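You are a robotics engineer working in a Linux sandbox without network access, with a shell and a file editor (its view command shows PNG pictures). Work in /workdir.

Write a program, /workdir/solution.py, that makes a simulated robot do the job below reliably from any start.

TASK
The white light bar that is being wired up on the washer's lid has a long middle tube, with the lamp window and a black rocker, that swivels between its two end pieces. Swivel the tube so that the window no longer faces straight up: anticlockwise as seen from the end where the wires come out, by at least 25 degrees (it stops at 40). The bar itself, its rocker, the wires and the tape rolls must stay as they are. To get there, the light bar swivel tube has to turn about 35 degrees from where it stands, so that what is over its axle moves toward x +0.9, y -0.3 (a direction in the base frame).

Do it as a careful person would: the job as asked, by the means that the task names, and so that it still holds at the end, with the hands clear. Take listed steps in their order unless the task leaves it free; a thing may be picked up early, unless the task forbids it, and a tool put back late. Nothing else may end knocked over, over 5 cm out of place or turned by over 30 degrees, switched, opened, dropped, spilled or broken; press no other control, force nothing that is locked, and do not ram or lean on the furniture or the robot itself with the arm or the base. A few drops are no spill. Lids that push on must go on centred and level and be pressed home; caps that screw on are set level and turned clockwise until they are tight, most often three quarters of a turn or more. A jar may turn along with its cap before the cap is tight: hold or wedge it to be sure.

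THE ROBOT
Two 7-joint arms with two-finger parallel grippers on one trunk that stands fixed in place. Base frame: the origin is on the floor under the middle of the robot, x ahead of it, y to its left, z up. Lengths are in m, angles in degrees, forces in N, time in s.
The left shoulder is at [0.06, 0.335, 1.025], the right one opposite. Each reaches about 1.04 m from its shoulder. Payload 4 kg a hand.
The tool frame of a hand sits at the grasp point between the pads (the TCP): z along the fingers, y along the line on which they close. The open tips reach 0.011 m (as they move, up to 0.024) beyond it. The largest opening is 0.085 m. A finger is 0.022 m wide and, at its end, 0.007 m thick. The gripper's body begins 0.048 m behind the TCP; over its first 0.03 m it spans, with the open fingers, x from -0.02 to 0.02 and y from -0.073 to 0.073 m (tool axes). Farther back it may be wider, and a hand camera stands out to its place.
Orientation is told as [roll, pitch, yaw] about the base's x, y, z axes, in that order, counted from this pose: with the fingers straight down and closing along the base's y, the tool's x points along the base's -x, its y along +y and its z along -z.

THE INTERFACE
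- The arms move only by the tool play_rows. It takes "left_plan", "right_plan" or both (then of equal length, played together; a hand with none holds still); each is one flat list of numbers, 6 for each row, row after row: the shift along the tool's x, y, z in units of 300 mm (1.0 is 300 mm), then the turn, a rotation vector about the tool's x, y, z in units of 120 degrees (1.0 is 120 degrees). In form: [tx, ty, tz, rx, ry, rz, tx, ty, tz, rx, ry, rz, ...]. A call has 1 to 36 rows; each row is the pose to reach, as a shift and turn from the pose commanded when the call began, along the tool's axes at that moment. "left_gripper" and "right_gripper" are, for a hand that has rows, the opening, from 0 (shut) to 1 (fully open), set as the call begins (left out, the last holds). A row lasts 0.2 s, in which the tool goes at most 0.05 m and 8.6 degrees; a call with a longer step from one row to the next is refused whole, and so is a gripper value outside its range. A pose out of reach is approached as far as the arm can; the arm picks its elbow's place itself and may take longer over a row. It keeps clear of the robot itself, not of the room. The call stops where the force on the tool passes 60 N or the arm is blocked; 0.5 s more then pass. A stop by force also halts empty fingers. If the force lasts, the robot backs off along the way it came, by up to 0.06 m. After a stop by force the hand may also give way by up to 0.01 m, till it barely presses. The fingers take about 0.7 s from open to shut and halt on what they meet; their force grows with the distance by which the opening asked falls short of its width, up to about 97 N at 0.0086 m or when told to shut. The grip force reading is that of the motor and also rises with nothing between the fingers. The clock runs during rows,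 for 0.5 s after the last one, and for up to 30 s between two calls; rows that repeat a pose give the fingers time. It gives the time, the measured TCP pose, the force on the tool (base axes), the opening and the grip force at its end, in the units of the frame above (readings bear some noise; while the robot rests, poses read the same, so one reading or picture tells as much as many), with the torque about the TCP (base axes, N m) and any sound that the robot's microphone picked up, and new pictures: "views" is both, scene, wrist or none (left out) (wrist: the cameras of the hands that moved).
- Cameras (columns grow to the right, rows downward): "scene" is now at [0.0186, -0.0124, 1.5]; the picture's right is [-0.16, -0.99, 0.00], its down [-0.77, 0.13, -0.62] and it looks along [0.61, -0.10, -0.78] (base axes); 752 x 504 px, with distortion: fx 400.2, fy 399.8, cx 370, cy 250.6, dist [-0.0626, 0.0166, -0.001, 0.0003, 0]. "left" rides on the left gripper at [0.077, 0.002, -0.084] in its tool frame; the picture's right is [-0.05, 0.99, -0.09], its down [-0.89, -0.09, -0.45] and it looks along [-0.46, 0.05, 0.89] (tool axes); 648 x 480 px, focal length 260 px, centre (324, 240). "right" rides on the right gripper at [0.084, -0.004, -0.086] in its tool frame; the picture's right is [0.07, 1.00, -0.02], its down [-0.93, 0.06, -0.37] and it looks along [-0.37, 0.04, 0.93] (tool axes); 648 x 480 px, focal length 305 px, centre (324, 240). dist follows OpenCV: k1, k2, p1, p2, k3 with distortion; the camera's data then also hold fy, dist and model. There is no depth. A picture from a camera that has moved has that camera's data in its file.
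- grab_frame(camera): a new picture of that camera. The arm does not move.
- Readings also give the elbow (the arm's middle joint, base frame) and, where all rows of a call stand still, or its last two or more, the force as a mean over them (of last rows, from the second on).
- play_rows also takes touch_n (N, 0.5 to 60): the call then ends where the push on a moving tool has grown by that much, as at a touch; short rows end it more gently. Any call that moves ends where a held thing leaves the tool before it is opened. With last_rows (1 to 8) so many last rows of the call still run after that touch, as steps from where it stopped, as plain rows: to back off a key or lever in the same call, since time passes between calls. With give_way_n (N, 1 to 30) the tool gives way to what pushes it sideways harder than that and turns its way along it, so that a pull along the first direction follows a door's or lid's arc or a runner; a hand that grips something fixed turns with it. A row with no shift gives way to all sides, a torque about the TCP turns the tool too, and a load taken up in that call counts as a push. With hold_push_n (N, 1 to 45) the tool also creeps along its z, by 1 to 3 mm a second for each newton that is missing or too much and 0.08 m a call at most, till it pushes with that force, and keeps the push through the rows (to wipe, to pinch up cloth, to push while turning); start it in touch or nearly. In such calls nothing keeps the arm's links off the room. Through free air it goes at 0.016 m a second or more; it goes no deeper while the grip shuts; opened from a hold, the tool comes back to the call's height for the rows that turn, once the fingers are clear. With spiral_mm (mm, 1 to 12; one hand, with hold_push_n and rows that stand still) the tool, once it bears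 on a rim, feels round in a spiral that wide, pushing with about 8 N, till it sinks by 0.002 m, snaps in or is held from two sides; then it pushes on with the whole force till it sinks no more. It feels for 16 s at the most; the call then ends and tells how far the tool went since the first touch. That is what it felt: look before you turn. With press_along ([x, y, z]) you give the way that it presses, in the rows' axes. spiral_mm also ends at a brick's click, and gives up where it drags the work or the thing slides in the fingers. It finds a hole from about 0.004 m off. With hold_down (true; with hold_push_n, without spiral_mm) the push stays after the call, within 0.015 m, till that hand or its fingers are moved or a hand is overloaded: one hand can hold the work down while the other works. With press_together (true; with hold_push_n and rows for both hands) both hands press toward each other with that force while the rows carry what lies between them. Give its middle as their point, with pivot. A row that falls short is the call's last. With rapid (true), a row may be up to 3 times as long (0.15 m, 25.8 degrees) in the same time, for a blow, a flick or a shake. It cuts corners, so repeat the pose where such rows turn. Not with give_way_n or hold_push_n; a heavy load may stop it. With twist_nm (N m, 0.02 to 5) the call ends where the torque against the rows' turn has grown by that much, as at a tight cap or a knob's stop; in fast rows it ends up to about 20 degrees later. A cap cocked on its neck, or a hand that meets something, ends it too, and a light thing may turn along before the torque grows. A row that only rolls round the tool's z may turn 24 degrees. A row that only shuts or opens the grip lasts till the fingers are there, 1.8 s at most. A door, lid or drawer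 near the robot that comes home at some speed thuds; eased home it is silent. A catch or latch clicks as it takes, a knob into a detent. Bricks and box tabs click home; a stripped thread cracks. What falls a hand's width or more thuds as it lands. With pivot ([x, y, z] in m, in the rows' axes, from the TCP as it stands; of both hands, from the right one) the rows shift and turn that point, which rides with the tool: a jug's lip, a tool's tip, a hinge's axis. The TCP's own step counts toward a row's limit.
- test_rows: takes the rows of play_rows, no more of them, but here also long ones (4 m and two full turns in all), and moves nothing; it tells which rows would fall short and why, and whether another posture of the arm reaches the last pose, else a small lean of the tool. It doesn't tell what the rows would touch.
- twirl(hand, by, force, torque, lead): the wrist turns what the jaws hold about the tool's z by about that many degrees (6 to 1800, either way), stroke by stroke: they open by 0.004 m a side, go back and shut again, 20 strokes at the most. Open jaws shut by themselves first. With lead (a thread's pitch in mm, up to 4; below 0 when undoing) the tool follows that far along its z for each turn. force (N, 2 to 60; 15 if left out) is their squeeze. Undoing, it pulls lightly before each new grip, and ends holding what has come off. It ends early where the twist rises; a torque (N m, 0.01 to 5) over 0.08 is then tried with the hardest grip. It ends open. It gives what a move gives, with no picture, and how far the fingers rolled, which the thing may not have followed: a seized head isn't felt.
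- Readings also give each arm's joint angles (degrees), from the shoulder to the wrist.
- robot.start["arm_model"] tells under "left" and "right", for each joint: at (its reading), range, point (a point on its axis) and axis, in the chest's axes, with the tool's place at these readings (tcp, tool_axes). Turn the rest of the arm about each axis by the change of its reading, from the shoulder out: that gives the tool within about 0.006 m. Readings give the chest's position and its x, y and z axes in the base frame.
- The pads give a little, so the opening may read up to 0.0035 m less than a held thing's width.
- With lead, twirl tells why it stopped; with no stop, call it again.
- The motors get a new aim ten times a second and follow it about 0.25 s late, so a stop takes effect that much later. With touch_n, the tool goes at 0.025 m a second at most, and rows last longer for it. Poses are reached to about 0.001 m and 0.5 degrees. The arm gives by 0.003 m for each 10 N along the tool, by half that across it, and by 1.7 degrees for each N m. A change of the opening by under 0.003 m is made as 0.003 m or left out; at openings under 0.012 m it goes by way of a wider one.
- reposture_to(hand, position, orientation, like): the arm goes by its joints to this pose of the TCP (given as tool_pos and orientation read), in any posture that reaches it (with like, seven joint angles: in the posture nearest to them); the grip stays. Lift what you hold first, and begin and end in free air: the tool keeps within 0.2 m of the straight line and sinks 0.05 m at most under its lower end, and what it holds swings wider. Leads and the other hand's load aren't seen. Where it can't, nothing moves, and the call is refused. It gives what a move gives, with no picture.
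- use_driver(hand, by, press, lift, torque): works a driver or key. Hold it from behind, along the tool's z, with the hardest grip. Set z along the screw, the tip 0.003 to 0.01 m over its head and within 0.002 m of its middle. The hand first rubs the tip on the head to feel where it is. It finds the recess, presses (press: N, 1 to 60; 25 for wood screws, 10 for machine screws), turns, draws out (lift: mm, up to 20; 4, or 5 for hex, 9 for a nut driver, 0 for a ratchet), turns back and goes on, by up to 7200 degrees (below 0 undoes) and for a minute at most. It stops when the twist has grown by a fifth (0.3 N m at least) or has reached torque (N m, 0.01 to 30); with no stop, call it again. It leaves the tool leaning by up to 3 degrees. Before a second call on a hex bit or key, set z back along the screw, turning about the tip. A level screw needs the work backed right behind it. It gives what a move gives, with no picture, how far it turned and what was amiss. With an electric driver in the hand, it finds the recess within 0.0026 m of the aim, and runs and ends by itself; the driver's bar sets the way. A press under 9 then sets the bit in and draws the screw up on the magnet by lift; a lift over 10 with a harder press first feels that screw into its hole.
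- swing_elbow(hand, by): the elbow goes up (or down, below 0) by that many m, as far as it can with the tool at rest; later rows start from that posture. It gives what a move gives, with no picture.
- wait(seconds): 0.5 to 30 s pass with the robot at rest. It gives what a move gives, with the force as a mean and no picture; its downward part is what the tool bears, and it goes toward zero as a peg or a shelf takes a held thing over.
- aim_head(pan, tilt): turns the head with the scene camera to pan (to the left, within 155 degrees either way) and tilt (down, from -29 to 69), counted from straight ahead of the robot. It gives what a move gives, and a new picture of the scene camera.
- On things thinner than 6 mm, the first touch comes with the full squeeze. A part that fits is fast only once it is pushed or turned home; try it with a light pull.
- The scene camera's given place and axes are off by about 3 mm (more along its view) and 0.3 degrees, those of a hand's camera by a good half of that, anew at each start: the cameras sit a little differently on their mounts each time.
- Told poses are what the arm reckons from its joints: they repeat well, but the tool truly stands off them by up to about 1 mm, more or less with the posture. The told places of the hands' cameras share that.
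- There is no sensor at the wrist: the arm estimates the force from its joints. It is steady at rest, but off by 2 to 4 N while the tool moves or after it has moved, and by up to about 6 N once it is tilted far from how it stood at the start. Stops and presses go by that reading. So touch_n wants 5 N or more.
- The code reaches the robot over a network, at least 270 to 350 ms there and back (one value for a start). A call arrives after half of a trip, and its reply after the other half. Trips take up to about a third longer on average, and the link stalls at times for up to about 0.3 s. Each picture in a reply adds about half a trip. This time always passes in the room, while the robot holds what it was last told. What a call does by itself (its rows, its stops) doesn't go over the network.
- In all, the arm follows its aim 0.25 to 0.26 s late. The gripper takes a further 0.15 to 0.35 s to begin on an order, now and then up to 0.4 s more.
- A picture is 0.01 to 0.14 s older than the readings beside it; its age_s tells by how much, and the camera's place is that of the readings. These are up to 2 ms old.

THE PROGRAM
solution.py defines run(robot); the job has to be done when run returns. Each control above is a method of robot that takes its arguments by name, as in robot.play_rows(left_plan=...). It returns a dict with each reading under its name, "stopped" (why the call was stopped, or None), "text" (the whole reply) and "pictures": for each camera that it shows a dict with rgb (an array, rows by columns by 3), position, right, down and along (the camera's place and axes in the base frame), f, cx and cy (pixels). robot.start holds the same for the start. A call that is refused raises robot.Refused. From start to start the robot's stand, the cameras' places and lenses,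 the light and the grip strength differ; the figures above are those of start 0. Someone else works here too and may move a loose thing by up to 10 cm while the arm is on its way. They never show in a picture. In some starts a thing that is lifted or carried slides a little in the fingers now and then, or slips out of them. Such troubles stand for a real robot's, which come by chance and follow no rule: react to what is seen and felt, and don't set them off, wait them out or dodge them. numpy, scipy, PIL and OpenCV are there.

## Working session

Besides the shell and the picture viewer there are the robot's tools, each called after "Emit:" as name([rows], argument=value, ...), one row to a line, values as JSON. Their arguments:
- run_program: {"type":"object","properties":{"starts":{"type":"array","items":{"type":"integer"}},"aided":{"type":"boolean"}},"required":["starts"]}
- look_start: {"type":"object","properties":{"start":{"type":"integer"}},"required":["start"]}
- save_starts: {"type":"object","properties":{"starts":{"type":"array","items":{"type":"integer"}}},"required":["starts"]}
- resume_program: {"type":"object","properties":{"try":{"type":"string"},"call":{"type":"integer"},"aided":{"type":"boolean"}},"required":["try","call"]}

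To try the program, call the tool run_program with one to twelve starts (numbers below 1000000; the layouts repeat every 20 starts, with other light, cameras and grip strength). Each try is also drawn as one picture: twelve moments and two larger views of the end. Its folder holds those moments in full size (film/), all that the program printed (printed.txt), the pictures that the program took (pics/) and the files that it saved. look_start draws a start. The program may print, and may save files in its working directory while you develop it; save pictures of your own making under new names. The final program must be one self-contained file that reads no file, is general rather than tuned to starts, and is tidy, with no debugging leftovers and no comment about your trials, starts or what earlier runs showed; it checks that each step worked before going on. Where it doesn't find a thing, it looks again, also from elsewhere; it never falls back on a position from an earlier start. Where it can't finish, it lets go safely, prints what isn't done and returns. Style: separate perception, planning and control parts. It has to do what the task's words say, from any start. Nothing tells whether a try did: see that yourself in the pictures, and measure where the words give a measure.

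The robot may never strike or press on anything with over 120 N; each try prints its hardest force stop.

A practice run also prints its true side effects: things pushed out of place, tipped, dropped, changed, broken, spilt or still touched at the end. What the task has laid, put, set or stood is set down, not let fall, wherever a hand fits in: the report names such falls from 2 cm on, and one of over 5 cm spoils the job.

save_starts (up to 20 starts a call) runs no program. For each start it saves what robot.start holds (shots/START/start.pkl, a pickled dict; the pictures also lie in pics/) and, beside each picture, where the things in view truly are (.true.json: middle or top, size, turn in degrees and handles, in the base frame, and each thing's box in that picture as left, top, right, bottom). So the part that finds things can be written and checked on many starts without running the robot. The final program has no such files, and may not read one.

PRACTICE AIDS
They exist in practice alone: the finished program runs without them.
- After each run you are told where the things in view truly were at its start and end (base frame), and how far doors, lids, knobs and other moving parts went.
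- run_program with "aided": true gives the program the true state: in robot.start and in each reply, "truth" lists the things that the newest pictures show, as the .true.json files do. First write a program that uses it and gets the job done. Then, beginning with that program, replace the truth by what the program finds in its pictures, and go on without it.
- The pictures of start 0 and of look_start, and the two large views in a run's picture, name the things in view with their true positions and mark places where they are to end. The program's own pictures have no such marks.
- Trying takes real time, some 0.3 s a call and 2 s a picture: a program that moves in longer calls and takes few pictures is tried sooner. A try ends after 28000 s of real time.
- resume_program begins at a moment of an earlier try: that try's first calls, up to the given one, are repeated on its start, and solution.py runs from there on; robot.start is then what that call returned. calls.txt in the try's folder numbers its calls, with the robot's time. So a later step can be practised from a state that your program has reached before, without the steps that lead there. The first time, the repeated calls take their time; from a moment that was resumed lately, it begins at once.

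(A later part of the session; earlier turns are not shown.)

Emit:
run_program(starts=[4327,5100,61203,7708,88813,914,31006,47007,512345,999991])

```text
start 4327: the program ran to its end; ended at 115 s after 53 calls; force stops 0; side effects: none; picture: runs/020_start4327/film.png
truly, at the start (base frame, m): light bar swivel tube middle [0.879, 0.034, 0.729], turned to -0.0 degrees (shut -40.0, open 40.0); multimeter dial middle [0.377, -0.184, 0.751], turned to 0.0 degrees (shut 0.0, open 120.0); multimeter middle [0.376, -0.17, 0.73], turned -88.0 degrees; black wire offcut middle [0.479, -0.224, 0.717]; red meter probe middle [0.511, -0.161, 0.722], turned -88.0 degrees; black meter probe middle [0.511, -0.128, 0.722], turned -88.0 degrees; red wire offcut middle [0.531, -0.235, 0.717]; red test lead middle [0.569, -0.246, 0.718]; black test lead middle [0.574, -0.249, 0.718]; white cable offcut middle [0.6, -0.222, 0.718]
truly, at the end (base frame, m): light bar swivel tube middle [0.88, 0.035, 0.729], turned to -33.7 degrees (shut -40.0, open 40.0); second black tape strip middle [0.806, -0.017, 0.724], its own corners [[0.779, -0.003, 0.716], [0.835, -0.008, 0.716], [0.835, -0.008, 0.733], [0.779, -0.003, 0.733]], 9% lying open; black insulating tape roll middle [0.808, 0.007, 0.724], turned -13.0 degrees; spin tub lid middle [0.881, -0.191, 0.709], turned to -0.0 degrees (shut 0.0, open 104.0); first black tape strip middle [0.794, 0.025, 0.724], its own corners [[0.823, 0.034, 0.716], [0.779, -0.001, 0.716], [0.778, -0.001, 0.733], [0.823, 0.034, 0.733]], 8% lying open; light bar middle [0.879, 0.035, 0.728], turned -114.0 degrees; first red tape strip middle [0.925, 0.008, 0.724], its own corners [[0.937, 0.037, 0.716], [0.934, -0.02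, 0.716], [0.934, -0.02, 0.732], [0.937, 0.037, 0.732]], 10% lying open; red insulating tape roll middle [0.943, 0.005, 0.724], turned -68.0 degrees; light bar rocker switch middle [0.897, 0.06, 0.738], turned to -12.0 degrees (shut -12.0, open 12.0); second red tape strip middle [0.959, -0.003, 0.724], its own corners [[0.936, -0.02, 0.716], [0.959, 0.026, 0.716], [0.959, 0.026, 0.732], [0.936, -0.02, 0.732]], 10% lying open; wash tub lid middle [0.877, 0.107, 0.709], turned to -0.0 degrees (shut 0.0, open 104.0); wash selector dial middle [1.069, -0.072, 0.731], turned to 0.0 degrees (shut -90.0, open 90.0); white cable offcut middle [0.6, -0.222, 0.718]; spin timer dial middle [1.072, -0.188, 0.731], turned to 0.0 degrees (shut 0.0, open 270.0); red lamp lead middle [0.911, 0.136, 0.718]; black lamp lead middle [0.877, 0.148, 0.717]
truly, parts that move: light bar swivel tube turns from -40 (shut) to 40 (open) degrees: -0 at the start, -33.7 to -0 on the way, -33.7 at the end; multimeter dial turns from 0 (shut) to 120 (open) degrees: 0 at the start, 0 to 0 on the way, 0 at the end; light bar rocker switch turns from -12 (shut) to 12 (open) degrees: -12 at the start, -12 to -12 on the way, -12 at the end; wash tub lid turns from 0 (shut) to 104 (open) degrees: -0 at the start, -0 to -0 on the way, -0 at the end; spin tub lid turns from 0 (shut) to 104 (open) degrees: -0 at the start, -0 to -0 on the way, -0 at the end; wash selector dial turns from -90 (shut) to 90 (open) degrees: 0 at the start, 0 to 0 on the way, 0 at the end; wash timer dial turns from 0 (shut) to 300 (open) degrees: 0 at the start, 0 to 0 on the way, 0 at the end; spin timer dial turns from 0 (shut) to 270 (open) degrees: 0 at the start, 0 to 0 on the way, 0 at the end
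Done: the window is turned by 34.3 degrees.

start 5100: the program ran to its end; ended at 115 s after 56 calls; force stops 0; side effects: none; picture: runs/020_start5100/film.png
truly, at the start (base frame, m): light bar swivel tube middle [0.842, 0.084, 0.829], turned to -0.0 degrees (shut -40.0, open 40.0); red meter probe middle [0.436, -0.167, 0.821], turned -84.0 degrees; multimeter dial middle [0.293, -0.202, 0.854], turned to 0.0 degrees (shut 0.0, open 120.0); black meter probe middle [0.433, -0.129, 0.821], turned -84.0 degrees; black wire offcut middle [0.411, -0.24, 0.815]; red wire offcut middle [0.471, -0.248, 0.815]; multimeter middle [0.291, -0.186, 0.83], turned -84.0 degrees; red test lead middle [0.515, -0.257, 0.816]; black test lead middle [0.521, -0.26, 0.816]; white cable offcut middle [0.548, -0.227, 0.816]
truly, at the end (base frame, m): light bar swivel tube middle [0.841, 0.086, 0.829], turned to -35.2 degrees (shut -40.0, open 40.0); second black tape strip middle [0.764, 0.02, 0.824], its own corners [[0.733, 0.033, 0.814], [0.798, 0.031, 0.815], [0.797, 0.032, 0.833], [0.733, 0.033, 0.834]], 12% lying open; black insulating tape roll middle [0.764, 0.047, 0.824], turned -9.0 degrees; first black tape strip middle [0.746, 0.068, 0.824], its own corners [[0.779, 0.08, 0.814], [0.731, 0.037, 0.814], [0.73, 0.037, 0.834], [0.779, 0.08, 0.833]], 12% lying open; light bar middle [0.841, 0.086, 0.828], turned -109.0 degrees; spin tub lid middle [0.863, -0.17, 0.807], turned to -0.0 degrees (shut 0.0, open 104.0); first red tape strip middle [0.894, 0.058, 0.823], its own corners [[0.895, 0.092, 0.815], [0.908, 0.027, 0.814], [0.909, 0.027, 0.833], [0.9, 0.093, 0.832]], 13% lying open; red insulating tape roll middle [0.916, 0.056, 0.824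], turned -65.0 degrees; light bar rocker switch middle [0.859, 0.115, 0.839], turned to -12.0 degrees (shut -12.0, open 12.0); second red tape strip middle [0.936, 0.048, 0.823], its own corners [[0.912, 0.027, 0.814], [0.934, 0.081, 0.814], [0.934, 0.081, 0.832], [0.912, 0.026, 0.832]], 10% lying open; wash tub lid middle [0.834, 0.166, 0.807], turned to -0.0 degrees (shut 0.0, open 104.0); wash selector dial middle [1.065, -0.021, 0.832], turned to 0.0 degrees (shut -90.0, open 90.0); red lamp lead middle [0.868, 0.201, 0.816]; black lamp lead middle [0.83, 0.213, 0.815]; spin timer dial middle [1.078, -0.151, 0.832], turned to 0.0 degrees (shut 0.0, open 270.0); white cable offcut middle [0.548, -0.227, 0.816]
truly, parts that move: light bar swivel tube turns from -40 (shut) to 40 (open) degrees: -0 at the start, -35.2 to -0 on the way, -35.2 at the end; multimeter dial turns from 0 (shut) to 120 (open) degrees: 0 at the start, 0 to 0 on the way, 0 at the end; spin tub lid turns from 0 (shut) to 104 (open) degrees: -0 at the start, -0 to -0 on the way, -0 at the end; light bar rocker switch turns from -12 (shut) to 12 (open) degrees: -12 at the start, -12 to -12 on the way, -12 at the end; wash tub lid turns from 0 (shut) to 104 (open) degrees: -0 at the start, -0 to -0 on the way, -0 at the end; wash selector dial turns from -90 (shut) to 90 (open) degrees: 0 at the start, 0 to 0 on the way, 0 at the end; wash timer dial turns from 0 (shut) to 300 (open) degrees: 0 at the start, 0 to 0 on the way, 0 at the end; spin timer dial turns from 0 (shut) to 270 (open) degrees: 0 at the start, 0 to 0 on the way, 0 at the end
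Done: the window is turned by 35.3 degrees.

start 61203: the program ran to its end; ended at 83 s after 40 calls; force stops 0; side effects: none; picture: runs/020_start61203/film.png
truly, at the start (base frame, m): light bar swivel tube middle [0.859, 0.045, 0.722], turned to -0.0 degrees (shut -40.0, open 40.0); black meter probe middle [0.495, -0.133, 0.715], turned -86.0 degrees; red meter probe middle [0.497, -0.166, 0.715], turned -86.0 degrees; multimeter dial middle [0.37, -0.194, 0.744], turned to 0.0 degrees (shut 0.0, open 120.0); red wire offcut middle [0.526, -0.238, 0.71]; black wire offcut middle [0.473, -0.23, 0.71]; white cable offcut middle [0.594, -0.222, 0.711]; red test lead middle [0.564, -0.247, 0.711]; black test lead middle [0.569, -0.25, 0.711]; multimeter middle [0.369, -0.18, 0.723], turned -86.0 degrees; second black tape strip middle [0.789, -0.008, 0.717], its own corners [[0.762, 0.004, 0.709], [0.818, 0.002, 0.709], [0.818, 0.002, 0.726], [0.762, 0.004, 0.726]], 9% lying open; first black tape strip middle [0.775, 0.033, 0.717], its own corners [[0.804, 0.043, 0.709], [0.761, 0.006, 0.709], [0.761, 0.006, 0.726], [0.804, 0.043, 0.726]], 8% lying open; black insulating tape roll middle [0.79, 0.015, 0.717], turned -11.0 degrees; red cable wire middle [0.814, 0.189, 0.71]
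truly, at the end (base frame, m): light bar swivel tube middle [0.858, 0.046, 0.722], turned to -34.6 degrees (shut -40.0, open 40.0); second black tape strip middle [0.789, -0.008, 0.717], its own corners [[0.762, 0.004, 0.709], [0.818, 0.002, 0.709], [0.818, 0.002, 0.726], [0.762, 0.004, 0.726]], 9% lying open; black insulating tape roll middle [0.79, 0.015, 0.717], turned -11.0 degrees; spin tub lid middle [0.872, -0.178, 0.703], turned to -0.0 degrees (shut 0.0, open 104.0); first black tape strip middle [0.775, 0.033, 0.717], its own corners [[0.804, 0.043, 0.709], [0.761, 0.006, 0.709], [0.761, 0.006, 0.726], [0.804, 0.043, 0.726]], 8% lying open; light bar middle [0.858, 0.046, 0.721], turned -111.0 degrees; first red tape strip middle [0.906, 0.022, 0.717], its own corners [[0.916, 0.051, 0.709], [0.917, -0.005, 0.709], [0.917, -0.005, 0.725], [0.916, 0.051, 0.725]], 10% lying open; red insulating tape roll middle [0.924, 0.02, 0.717], turned -66.0 degrees; light bar rocker switch middle [0.875, 0.071, 0.731], turned to -12.0 degrees (shut -12.0, open 12.0); second red tape strip middle [0.94, 0.012, 0.717], its own corners [[0.919, -0.006, 0.709], [0.939, 0.041, 0.709], [0.939, 0.041, 0.725], [0.919, -0.006, 0.725]], 9% lying open; wash tub lid middle [0.854, 0.118, 0.703], turned to -0.0 degrees (shut 0.0, open 104.0); white cable offcut middle [0.594, -0.222, 0.711]; wash selector dial middle [1.053, -0.051, 0.725], turned to 0.0 degrees (shut -90.0, open 90.0); spin timer dial middle [1.061, -0.166, 0.725], turned to 0.0 degrees (shut 0.0, open 270.0); red lamp lead middle [0.885, 0.147, 0.711]; black lamp lead middle [0.851, 0.158, 0.71]
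truly, parts that move: light bar swivel tube turns from -40 (shut) to 40 (open) degrees: -0 at the start, -34.6 to -0 on the way, -34.6 at the end; multimeter dial turns from 0 (shut) to 120 (open) degrees: 0 at the start, 0 to 0 on the way, 0 at the end; light bar rocker switch turns from -12 (shut) to 12 (open) degrees: -12 at the start, -12 to -12 on the way, -12 at the end; wash tub lid turns from 0 (shut) to 104 (open) degrees: -0 at the start, -0 to -0 on the way, -0 at the end; spin tub lid turns from 0 (shut) to 104 (open) degrees: -0 at the start, -0 to -0 on the way, -0 at the end; wash selector dial turns from -90 (shut) to 90 (open) degrees: 0 at the start, 0 to 0 on the way, 0 at the end; wash timer dial turns from 0 (shut) to 300 (open) degrees: 0 at the start, 0 to 0 on the way, 0 at the end; spin timer dial turns from 0 (shut) to 270 (open) degrees: 0 at the start, 0 to 0 on the way, 0 at the end
Done: the window is turned by 35.5 degrees.

start 7708: the program ran to its end; ended at 87 s after 41 calls; force stops 0; side effects: none; picture: runs/020_start7708/film.png
truly, at the start (base frame, m): light bar swivel tube middle [0.888, -0.008, 0.735], turned to -0.0 degrees (shut -40.0, open 40.0); multimeter dial middle [0.377, -0.198, 0.757], turned to 0.0 degrees (shut 0.0, open 120.0); multimeter middle [0.377, -0.184, 0.736], turned -91.0 degrees; black meter probe middle [0.509, -0.15, 0.729], turned -91.0 degrees; red meter probe middle [0.509, -0.183, 0.729], turned -91.0 degrees; black wire offcut middle [0.476, -0.244, 0.723]; red wire offcut middle [0.528, -0.257, 0.723]; red test lead middle [0.565, -0.27, 0.725]; black test lead middle [0.57, -0.273, 0.725]; white cable offcut middle [0.597, -0.248, 0.724]
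truly, at the end (base frame, m): light bar swivel tube middle [0.887, -0.006, 0.735], turned to -34.9 degrees (shut -40.0, open 40.0); second black tape strip middle [0.813, -0.054, 0.731], its own corners [[0.787, -0.039, 0.723], [0.842, -0.047, 0.723], [0.842, -0.047, 0.739], [0.786, -0.04, 0.739]], 9% lying open; black insulating tape roll middle [0.816, -0.031, 0.731], turned -16.0 degrees; spin tub lid middle [0.878, -0.232, 0.716], turned to -0.0 degrees (shut 0.0, open 104.0); first black tape strip middle [0.802, -0.012, 0.731], its own corners [[0.832, -0.005, 0.723], [0.786, -0.038, 0.723], [0.786, -0.038, 0.739], [0.832, -0.005, 0.739]], 8% lying open; light bar middle [0.887, -0.006, 0.734], turned -116.0 degrees; first red tape strip middle [0.932, -0.036, 0.73], its own corners [[0.945, -0.008, 0.723], [0.94, -0.064, 0.723], [0.94, -0.064, 0.738], [0.945, -0.008, 0.738]], 10% lying open; red insulating tape roll middle [0.95, -0.04, 0.73], turned -71.0 degrees; light bar rocker switch middle [0.906, 0.017, 0.745], turned to -12.0 degrees (shut -12.0, open 12.0); second red tape strip middle [0.965, -0.049, 0.73], its own corners [[0.942, -0.065, 0.723], [0.967, -0.02, 0.723], [0.967, -0.02, 0.738], [0.942, -0.065, 0.738]], 10% lying open; wash tub lid middle [0.89, 0.065, 0.716], turned to -0.0 degrees (shut 0.0, open 104.0); white cable offcut middle [0.597, -0.248, 0.724]; wash selector dial middle [1.071, -0.123, 0.738], turned to 0.0 degrees (shut -90.0, open 90.0); spin timer dial middle [1.068, -0.239, 0.738], turned to 0.0 degrees (shut 0.0, open 270.0); red lamp lead middle [0.923, 0.092, 0.724]; black lamp lead middle [0.891, 0.106, 0.724]
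truly, parts that move: light bar swivel tube turns from -40 (shut) to 40 (open) degrees: -0 at the start, -34.9 to -0 on the way, -34.9 at the end; multimeter dial turns from 0 (shut) to 120 (open) degrees: 0 at the start, 0 to 0 on the way, 0 at the end; light bar rocker switch turns from -12 (shut) to 12 (open) degrees: -12 at the start, -12 to -12 on the way, -12 at the end; wash tub lid turns from 0 (shut) to 104 (open) degrees: -0 at the start, -0 to -0 on the way, -0 at the end; spin tub lid turns from 0 (shut) to 104 (open) degrees: -0 at the start, -0 to -0 on the way, -0 at the end; wash selector dial turns from -90 (shut) to 90 (open) degrees: 0 at the start, 0 to 0 on the way, 0 at the end; spin timer dial turns from 0 (shut) to 270 (open) degrees: 0 at the start, 0 to 0 on the way, 0 at the end
Done: the window is turned by 35.5 degrees.

start 88813: the program ran to its end; ended at 118 s after 56 calls; force stops 0; side effects: none; picture: runs/020_start88813/film.png
truly, at the start (base frame, m): light bar swivel tube middle [0.862, 0.035, 0.822], turned to -0.0 degrees (shut -40.0, open 40.0); multimeter dial middle [0.3, -0.227, 0.847], turned to 0.0 degrees (shut 0.0, open 120.0); red meter probe middle [0.451, -0.197, 0.815], turned -87.0 degrees; black meter probe middle [0.449, -0.16, 0.815], turned -87.0 degrees; multimeter middle [0.299, -0.211, 0.824], turned -87.0 degrees; black wire offcut middle [0.417, -0.27, 0.809]; red wire offcut middle [0.476, -0.28, 0.809]; red test lead middle [0.519, -0.292, 0.81]; black test lead middle [0.525, -0.295, 0.81]; white cable offcut middle [0.554, -0.264, 0.81]
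truly, at the end (base frame, m): light bar swivel tube middle [0.861, 0.035, 0.822], turned to -35.1 degrees (shut -40.0, open 40.0); second black tape strip middle [0.781, -0.025, 0.817], its own corners [[0.75, -0.01, 0.808], [0.813, -0.014, 0.808], [0.813, -0.014, 0.827], [0.75, -0.01, 0.827]], 9% lying open; black insulating tape roll middle [0.782, 0.002, 0.817], turned -12.0 degrees; first black tape strip middle [0.765, 0.022, 0.817], its own corners [[0.798, 0.033, 0.808], [0.749, -0.008, 0.808], [0.749, -0.008, 0.827], [0.798, 0.033, 0.827]], 8% lying open; spin tub lid middle [0.871, -0.22, 0.801], turned to -0.0 degrees (shut 0.0, open 104.0); light bar middle [0.86, 0.035, 0.821], turned -112.0 degrees; first red tape strip middle [0.914, 0.007, 0.817], its own corners [[0.927, 0.04, 0.808], [0.926, -0.024, 0.808], [0.926, -0.024, 0.826], [0.927, 0.04, 0.826]], 10% lying open; light bar rocker switch middle [0.88, 0.064, 0.833], turned to -12.0 degrees (shut -12.0, open 12.0); red insulating tape roll middle [0.935, 0.004, 0.817], turned -67.0 degrees; second red tape strip middle [0.953, -0.005, 0.817], its own corners [[0.928, -0.025, 0.808], [0.952, 0.028, 0.808], [0.952, 0.028, 0.826], [0.928, -0.025, 0.826]], 9% lying open; wash tub lid middle [0.857, 0.117, 0.801], turned to -0.0 degrees (shut 0.0, open 104.0); wash selector dial middle [1.08, -0.08, 0.825], turned to 0.0 degrees (shut -90.0, open 90.0); red lamp lead middle [0.893, 0.15, 0.81]; black lamp lead middle [0.855, 0.163, 0.809]; spin timer dial middle [1.087, -0.211, 0.825], turned to 0.0 degrees (shut 0.0, open 270.0); white cable offcut middle [0.554, -0.264, 0.81]
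truly, parts that move: light bar swivel tube turns from -40 (shut) to 40 (open) degrees: -0 at the start, -35.1 to -0 on the way, -35.1 at the end; multimeter dial turns from 0 (shut) to 120 (open) degrees: 0 at the start, 0 to 0 on the way, 0 at the end; spin tub lid turns from 0 (shut) to 104 (open) degrees: -0 at the start, -0 to -0 on the way, -0 at the end; light bar rocker switch turns from -12 (shut) to 12 (open) degrees: -12 at the start, -12 to -12 on the way, -12 at the end; wash tub lid turns from 0 (shut) to 104 (open) degrees: -0 at the start, -0 to -0 on the way, -0 at the end; wash selector dial turns from -90 (shut) to 90 (open) degrees: 0 at the start, 0 to 0 on the way, 0 at the end; spin timer dial turns from 0 (shut) to 270 (open) degrees: 0 at the start, 0 to 0 on the way, 0 at the end
Done: the window is turned by 35.7 degrees.

start 914: the program ran to its end; ended at 89 s after 41 calls; force stops 0; side effects: none; picture: runs/020_start914/film.png
truly, at the start (base frame, m): light bar swivel tube middle [0.895, -0.048, 0.835], turned to -0.0 degrees (shut -40.0, open 40.0); multimeter dial middle [0.301, -0.234, 0.86], turned to 0.0 degrees (shut 0.0, open 120.0); red meter probe middle [0.448, -0.223, 0.828], turned -94.0 degrees; black meter probe middle [0.451, -0.186, 0.828], turned -94.0 degrees; multimeter middle [0.303, -0.218, 0.836], turned -94.0 degrees; black wire offcut middle [0.412, -0.292, 0.821]; red wire offcut middle [0.47, -0.31, 0.821]; red test lead middle [0.511, -0.327, 0.823]; black test lead middle [0.517, -0.331, 0.823]; white cable offcut middle [0.549, -0.303, 0.823]
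truly, at the end (base frame, m): light bar swivel tube middle [0.893, -0.047, 0.835], turned to -32.6 degrees (shut -40.0, open 40.0); second black tape strip middle [0.806, -0.096, 0.83], its own corners [[0.777, -0.077, 0.82], [0.84, -0.089, 0.82], [0.84, -0.089, 0.839], [0.777, -0.077, 0.839]], 9% lying open; black insulating tape roll middle [0.811, -0.07, 0.83], turned -19.0 degrees; first black tape strip middle [0.797, -0.047, 0.83], its own corners [[0.831, -0.041, 0.82], [0.777, -0.075, 0.82], [0.777, -0.075, 0.839], [0.831, -0.041, 0.839]], 8% lying open; light bar middle [0.892, -0.047, 0.834], turned -120.0 degrees; spin tub lid middle [0.871, -0.302, 0.813], turned to -0.0 degrees (shut 0.0, open 104.0); first red tape strip middle [0.943, -0.082, 0.829], its own corners [[0.96, -0.05, 0.82], [0.951, -0.115, 0.82], [0.95, -0.115, 0.838], [0.96, -0.05, 0.838]], 10% lying open; light bar rocker switch middle [0.915, -0.021, 0.846], turned to -12.0 degrees (shut -12.0, open 12.0); red insulating tape roll middle [0.963, -0.088, 0.829], turned -74.0 degrees; second red tape strip middle [0.98, -0.099, 0.829], its own corners [[0.953, -0.115, 0.82], [0.984, -0.066, 0.82], [0.984, -0.066, 0.838], [0.953, -0.115, 0.838]], 9% lying open; wash tub lid middle [0.901, 0.035, 0.813], turned to -0.0 degrees (shut 0.0, open 104.0); wash selector dial middle [1.096, -0.19, 0.838], turned to 0.0 degrees (shut -90.0, open 90.0); red lamp lead middle [0.94, 0.063, 0.822]; black lamp lead middle [0.905, 0.081, 0.822]; spin timer dial middle [1.086, -0.321, 0.838], turned to 0.0 degrees (shut 0.0, open 270.0); black cable wire middle [0.882, 0.105, 0.822]
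truly, parts that move: light bar swivel tube turns from -40 (shut) to 40 (open) degrees: -0 at the start, -32.7 to -0 on the way, -32.6 at the end; multimeter dial turns from 0 (shut) to 120 (open) degrees: 0 at the start, 0 to 0 on the way, 0 at the end; light bar rocker switch turns from -12 (shut) to 12 (open) degrees: -12 at the start, -12 to -12 on the way, -12 at the end; wash tub lid turns from 0 (shut) to 104 (open) degrees: -0 at the start, -0 to -0 on the way, -0 at the end; spin tub lid turns from 0 (shut) to 104 (open) degrees: -0 at the start, -0 to -0 on the way, -0 at the end; wash selector dial turns from -90 (shut) to 90 (open) degrees: 0 at the start, 0 to 0 on the way, 0 at the end; spin timer dial turns from 0 (shut) to 270 (open) degrees: 0 at the start, 0 to 0 on the way, 0 at the end
Done: the window is turned by 33.0 degrees.

start 31006: the program ran to its end; ended at 90 s after 41 calls; force stops 0; side effects: none; picture: runs/020_start31006/film.png
truly, at the start (base frame, m): light bar swivel tube middle [0.816, 0.067, 0.817], turned to 0.0 degrees (shut -40.0, open 40.0); black meter probe middle [0.415, -0.15, 0.809], turned -83.0 degrees; red meter probe middle [0.419, -0.187, 0.809], turned -83.0 degrees; multimeter dial middle [0.281, -0.224, 0.841], turned to 0.0 degrees (shut 0.0, open 120.0); black wire offcut middle [0.397, -0.259, 0.803]; red wire offcut middle [0.457, -0.265, 0.803]; white cable offcut middle [0.532, -0.244, 0.805]; red test lead middle [0.499, -0.274, 0.805]; multimeter middle [0.279, -0.209, 0.818], turned -83.0 degrees; black test lead middle [0.506, -0.276, 0.805]; second black tape strip middle [0.75, -0.007, 0.813], its own corners [[0.72, 0.006, 0.803], [0.781, 0.004, 0.804], [0.781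, 0.005, 0.822], [0.72, 0.007, 0.822]], 10% lying open; first black tape strip middle [0.734, 0.037, 0.812], its own corners [[0.766, 0.047, 0.803], [0.72, 0.007, 0.803], [0.72, 0.008, 0.822], [0.766, 0.047, 0.821]], 11% lying open; black insulating tape roll middle [0.751, 0.018, 0.813], turned -10.0 degrees
truly, at the end (base frame, m): light bar swivel tube middle [0.816, 0.067, 0.817], turned to -34.7 degrees (shut -40.0, open 40.0); second black tape strip middle [0.75, -0.007, 0.813], its own corners [[0.72, 0.006, 0.804], [0.781, 0.004, 0.803], [0.781, 0.005, 0.822], [0.72, 0.006, 0.823]], 11% lying open; black insulating tape roll middle [0.751, 0.018, 0.813], turned -10.0 degrees; first black tape strip middle [0.734, 0.037, 0.812], its own corners [[0.766, 0.047, 0.803], [0.72, 0.007, 0.803], [0.72, 0.008, 0.822], [0.766, 0.047, 0.821]], 11% lying open; spin tub lid middle [0.84, -0.181, 0.795], turned to -0.0 degrees (shut 0.0, open 104.0); light bar middle [0.816, 0.067, 0.816], turned -107.0 degrees; first red tape strip middle [0.868, 0.043, 0.812], its own corners [[0.884, 0.07, 0.803], [0.881, 0.015, 0.803], [0.881, 0.015, 0.821], [0.884, 0.07, 0.821]], 8% lying open; red insulating tape roll middle [0.887, 0.042, 0.812], turned -63.0 degrees; light bar rocker switch middle [0.833, 0.097, 0.827], turned to -12.0 degrees (shut -12.0, open 12.0); second red tape strip middle [0.905, 0.035, 0.812], its own corners [[0.882, 0.015, 0.803], [0.902, 0.066, 0.803], [0.902, 0.066, 0.821], [0.882, 0.015, 0.821]], 10% lying open; wash tub lid middle [0.804, 0.148, 0.795], turned to -0.0 degrees (shut 0.0, open 104.0); wash selector dial middle [1.035, -0.03, 0.82], turned to 0.0 degrees (shut -90.0, open 90.0); red lamp lead middle [0.837, 0.182, 0.804]; black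 lamp lead middle [0.8, 0.192, 0.804]; spin timer dial middle [1.05, -0.158, 0.82], turned to 0.0 degrees (shut 0.0, open 270.0); white cable offcut middle [0.532, -0.244, 0.805]
truly, parts that move: light bar swivel tube turns from -40 (shut) to 40 (open) degrees: 0 at the start, -34.8 to 0 on the way, -34.7 at the end; multimeter dial turns from 0 (shut) to 120 (open) degrees: 0 at the start, 0 to 0 on the way, 0 at the end; spin tub lid turns from 0 (shut) to 104 (open) degrees: -0 at the start, -0 to -0 on the way, -0 at the end; light bar rocker switch turns from -12 (shut) to 12 (open) degrees: -12 at the start, -12 to -12 on the way, -12 at the end; wash tub lid turns from 0 (shut) to 104 (open) degrees: -0 at the start, -0 to -0 on the way, -0 at the end; wash selector dial turns from -90 (shut) to 90 (open) degrees: 0 at the start, 0 to 0 on the way, 0 at the end; spin timer dial turns from 0 (shut) to 270 (open) degrees: 0 at the start, 0 to 0 on the way, 0 at the end
Done: the window is turned by 34.6 degrees.

start 47007: the program ran to its end; ended at 119 s after 56 calls; force stops 0; side effects: none; picture: runs/020_start47007/film.png
truly, at the start (base frame, m): light bar swivel tube middle [0.879, 0.034, 0.729], turned to -0.0 degrees (shut -40.0, open 40.0); red wire offcut middle [0.531, -0.235, 0.717]; red test lead middle [0.569, -0.246, 0.718]; black wire offcut middle [0.479, -0.224, 0.717]; black test lead middle [0.574, -0.249, 0.718]; red meter probe middle [0.511, -0.161, 0.722], turned -88.0 degrees; multimeter dial middle [0.377, -0.184, 0.751], turned to 0.0 degrees (shut 0.0, open 120.0); white cable offcut middle [0.6, -0.222, 0.718]; black meter probe middle [0.511, -0.128, 0.722], turned -88.0 degrees; multimeter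 middle [0.376, -0.17, 0.73], turned -88.0 degrees
truly, at the end (base frame, m): light bar swivel tube middle [0.88, 0.034, 0.729], turned to -34.9 degrees (shut -40.0, open 40.0); second black tape strip middle [0.806, -0.017, 0.724], its own corners [[0.779, -0.003, 0.716], [0.835, -0.008, 0.716], [0.835, -0.008, 0.733], [0.779, -0.003, 0.733]], 9% lying open; black insulating tape roll middle [0.808, 0.007, 0.724], turned -13.0 degrees; spin tub lid middle [0.881, -0.191, 0.709], turned to -0.0 degrees (shut 0.0, open 104.0); first black tape strip middle [0.794, 0.025, 0.724], its own corners [[0.823, 0.034, 0.716], [0.779, -0.001, 0.716], [0.778, -0.001, 0.733], [0.823, 0.034, 0.733]], 8% lying open; light bar middle [0.879, 0.034, 0.728], turned -113.0 degrees; first red tape strip middle [0.925, 0.008, 0.724], its own corners [[0.937, 0.037, 0.716], [0.934, -0.02, 0.716], [0.934, -0.02, 0.732], [0.937, 0.037, 0.732]], 10% lying open; red insulating tape roll middle [0.943, 0.005, 0.724], turned -68.0 degrees; light bar rocker switch middle [0.897, 0.059, 0.738], turned to -12.0 degrees (shut -12.0, open 12.0); second red tape strip middle [0.959, -0.003, 0.724], its own corners [[0.936, -0.02, 0.716], [0.959, 0.026, 0.716], [0.959, 0.026, 0.732], [0.936, -0.02, 0.732]], 10% lying open; wash tub lid middle [0.877, 0.107, 0.709], turned to -0.0 degrees (shut 0.0, open 104.0); wash selector dial middle [1.069, -0.072, 0.731], turned to 0.0 degrees (shut -90.0, open 90.0); white cable offcut middle [0.6, -0.222, 0.718]; spin timer dial middle [1.072, -0.188, 0.731], turned to 0.0 degrees (shut 0.0, open 270.0); red lamp lead middle [0.909, 0.135, 0.718]; black lamp lead middle [0.877, 0.148, 0.717]
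truly, parts that move: light bar swivel tube turns from -40 (shut) to 40 (open) degrees: -0 at the start, -34.9 to -0 on the way, -34.9 at the end; multimeter dial turns from 0 (shut) to 120 (open) degrees: 0 at the start, 0 to 0 on the way, 0 at the end; light bar rocker switch turns from -12 (shut) to 12 (open) degrees: -12 at the start, -12 to -12 on the way, -12 at the end; wash tub lid turns from 0 (shut) to 104 (open) degrees: -0 at the start, -0 to -0 on the way, -0 at the end; spin tub lid turns from 0 (shut) to 104 (open) degrees: -0 at the start, -0 to -0 on the way, -0 at the end; wash timer dial turns from 0 (shut) to 300 (open) degrees: 0 at the start, 0 to 0 on the way, 0 at the end; wash selector dial turns from -90 (shut) to 90 (open) degrees: 0 at the start, 0 to 0 on the way, 0 at the end; spin timer dial turns from 0 (shut) to 270 (open) degrees: 0 at the start, 0 to 0 on the way, 0 at the end
Done: the window is turned by 35.1 degrees.

start 512345: the program ran to its end; ended at 91 s after 41 calls; force stops 0; side effects: none; picture: runs/020_start512345/film.png
truly, at the start (base frame, m): light bar swivel tube middle [0.875, -0.087, 0.723], turned to -0.0 degrees (shut -40.0, open 40.0); multimeter dial middle [0.359, -0.232, 0.744], turned to 0.0 degrees (shut 0.0, open 120.0); multimeter middle [0.36, -0.218, 0.724], turned -96.0 degrees; red meter probe middle [0.492, -0.228, 0.717], turned -96.0 degrees; black meter probe middle [0.495, -0.195, 0.717], turned -96.0 degrees; red wire offcut middle [0.502, -0.302, 0.711]; red test lead middle [0.537, -0.318, 0.712]; black test lead middle [0.542, -0.321, 0.712]; white cable offcut middle [0.571, -0.298, 0.712]
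truly, at the end (base frame, m): light bar swivel tube middle [0.875, -0.086, 0.723], turned to -34.8 degrees (shut -40.0, open 40.0); second black tape strip middle [0.798, -0.126, 0.719], its own corners [[0.774, -0.109, 0.711], [0.827, -0.121, 0.711], [0.827, -0.121, 0.727], [0.774, -0.109, 0.727]], 9% lying open; black insulating tape roll middle [0.803, -0.104, 0.719], turned -21.0 degrees; spin tub lid middle [0.848, -0.306, 0.704], turned to -0.0 degrees (shut 0.0, open 104.0); first black tape strip middle [0.791, -0.084, 0.719], its own corners [[0.82, -0.081, 0.711], [0.774, -0.108, 0.711], [0.774, -0.108, 0.727], [0.82, -0.081, 0.727]], 9% lying open; light bar middle [0.874, -0.086, 0.722], turned -121.0 degrees; first red tape strip middle [0.917, -0.119, 0.719], its own corners [[0.936, -0.099, 0.711], [0.922, -0.146, 0.711], [0.922, -0.146, 0.726], [0.936, -0.099, 0.726]], 10% lying open; red insulating tape roll middle [0.933, -0.124, 0.718], turned -76.0 degrees; light bar rocker switch middle [0.895, -0.064, 0.732], turned to -12.0 degrees (shut -12.0, open 12.0); second red tape strip middle [0.947, -0.133, 0.719], its own corners [[0.923, -0.146, 0.711], [0.951, -0.106, 0.711], [0.951, -0.106, 0.726], [0.923, -0.146, 0.726]], 9% lying open; wash tub lid middle [0.883, -0.016, 0.704], turned to -0.0 degrees (shut 0.0, open 104.0); white cable offcut middle [0.571, -0.298, 0.712]; wash selector dial middle [1.045, -0.215, 0.725], turned to 0.0 degrees (shut -90.0, open 90.0); spin timer dial middle [1.033, -0.328, 0.725], turned to 0.0 degrees (shut 0.0, open 270.0); red lamp lead middle [0.918, 0.007, 0.712]; black lamp lead middle [0.888, 0.024, 0.711]
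truly, parts that move: light bar swivel tube turns from -40 (shut) to 40 (open) degrees: -0 at the start, -34.8 to 0.3 on the way, -34.8 at the end; multimeter dial turns from 0 (shut) to 120 (open) degrees: 0 at the start, 0 to 0 on the way, 0 at the end; light bar rocker switch turns from -12 (shut) to 12 (open) degrees: -12 at the start, -12 to -12 on the way, -12 at the end; wash tub lid turns from 0 (shut) to 104 (open) degrees: -0 at the start, -0 to -0 on the way, -0 at the end; spin tub lid turns from 0 (shut) to 104 (open) degrees: -0 at the start, -0 to -0 on the way, -0 at the end; wash selector dial turns from -90 (shut) to 90 (open) degrees: 0 at the start, 0 to 0 on the way, 0 at the end; wash timer dial turns from 0 (shut) to 300 (open) degrees: 0 at the start, 0 to 0 on the way, 0 at the end; spin timer dial turns from 0 (shut) to 270 (open) degrees: 0 at the start, 0 to 0 on the way, 0 at the end
Done: the window is turned by 35.2 degrees.

start 999991: the program ran to its end; ended at 92 s after 41 calls; force stops 0; side effects: none; picture: runs/020_start999991/film.png
truly, at the start (base frame, m): light bar swivel tube middle [0.872, -0.077, 0.803], turned to -0.0 degrees (shut -40.0, open 40.0); multimeter dial middle [0.298, -0.267, 0.828], turned to 0.0 degrees (shut 0.0, open 120.0); multimeter middle [0.299, -0.251, 0.804], turned -94.0 degrees; red meter probe middle [0.442, -0.255, 0.796], turned -94.0 degrees; black meter probe middle [0.444, -0.218, 0.796], turned -94.0 degrees; black wire offcut middle [0.406, -0.322, 0.79]; red wire offcut middle [0.463, -0.339, 0.79]; red test lead middle [0.503, -0.354, 0.791]; black test lead middle [0.508, -0.358, 0.791]; white cable offcut middle [0.54, -0.331, 0.791]
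truly, at the end (base frame, m): light bar swivel tube middle [0.872, -0.077, 0.803], turned to -35.3 degrees (shut -40.0, open 40.0); second black tape strip middle [0.787, -0.126, 0.799], its own corners [[0.759, -0.109, 0.789], [0.82, -0.12, 0.789], [0.82, -0.12, 0.809], [0.759, -0.109, 0.808]], 12% lying open; black insulating tape roll middle [0.791, -0.1, 0.799], turned -19.0 degrees; first black tape strip middle [0.777, -0.077, 0.799], its own corners [[0.81, -0.07, 0.789], [0.756, -0.104, 0.789], [0.756, -0.104, 0.809], [0.81, -0.07, 0.809]], 13% lying open; spin tub lid middle [0.852, -0.325, 0.782], turned to -0.0 degrees (shut 0.0, open 104.0); light bar middle [0.872, -0.077, 0.802], turned -118.0 degrees; first red tape strip middle [0.92, -0.111, 0.798], its own corners [[0.94, -0.085, 0.79], [0.928, -0.142, 0.789], [0.929, -0.143, 0.807], [0.939, -0.085, 0.807]], 11% lying open; red insulating tape roll middle [0.941, -0.115, 0.799], turned -74.0 degrees; light bar rocker switch middle [0.894, -0.051, 0.813], turned to -12.0 degrees (shut -12.0, open 12.0); second red tape strip middle [0.957, -0.125, 0.798], its own corners [[0.93, -0.143, 0.789], [0.959, -0.093, 0.789], [0.959, -0.093, 0.806], [0.929, -0.143, 0.806]], 11% lying open; wash tub lid middle [0.877, 0.003, 0.782], turned to -0.0 degrees (shut 0.0, open 104.0); wash selector dial middle [1.07, -0.212, 0.806], turned to 0.0 degrees (shut -90.0, open 90.0); red lamp lead middle [0.916, 0.031, 0.791]; black lamp lead middle [0.881, 0.048, 0.79]; spin timer dial middle [1.062, -0.34, 0.806], turned to 0.0 degrees (shut 0.0, open 270.0); white cable offcut middle [0.54, -0.331, 0.791]
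truly, parts that move: light bar swivel tube turns from -40 (shut) to 40 (open) degrees: -0 at the start, -35.3 to -0 on the way, -35.3 at the end; multimeter dial turns from 0 (shut) to 120 (open) degrees: 0 at the start, 0 to 0 on the way, 0 at the end; light bar rocker switch turns from -12 (shut) to 12 (open) degrees: -12 at the start, -12 to -12 on the way, -12 at the end; wash tub lid turns from 0 (shut) to 104 (open) degrees: -0 at the start, -0 to -0 on the way, -0 at the end; spin tub lid turns from 0 (shut) to 104 (open) degrees: -0 at the start, -0 to -0 on the way, -0 at the end; wash selector dial turns from -90 (shut) to 90 (open) degrees: 0 at the start, 0 to 0 on the way, 0 at the end; wash timer dial turns from 0 (shut) to 300 (open) degrees: 0 at the start, 0 to 0 on the way, 0 at the end; spin timer dial turns from 0 (shut) to 270 (open) degrees: 0 at the start, 0 to 0 on the way, 0 at the end
Done: the window is turned by 35.2 degrees.
```

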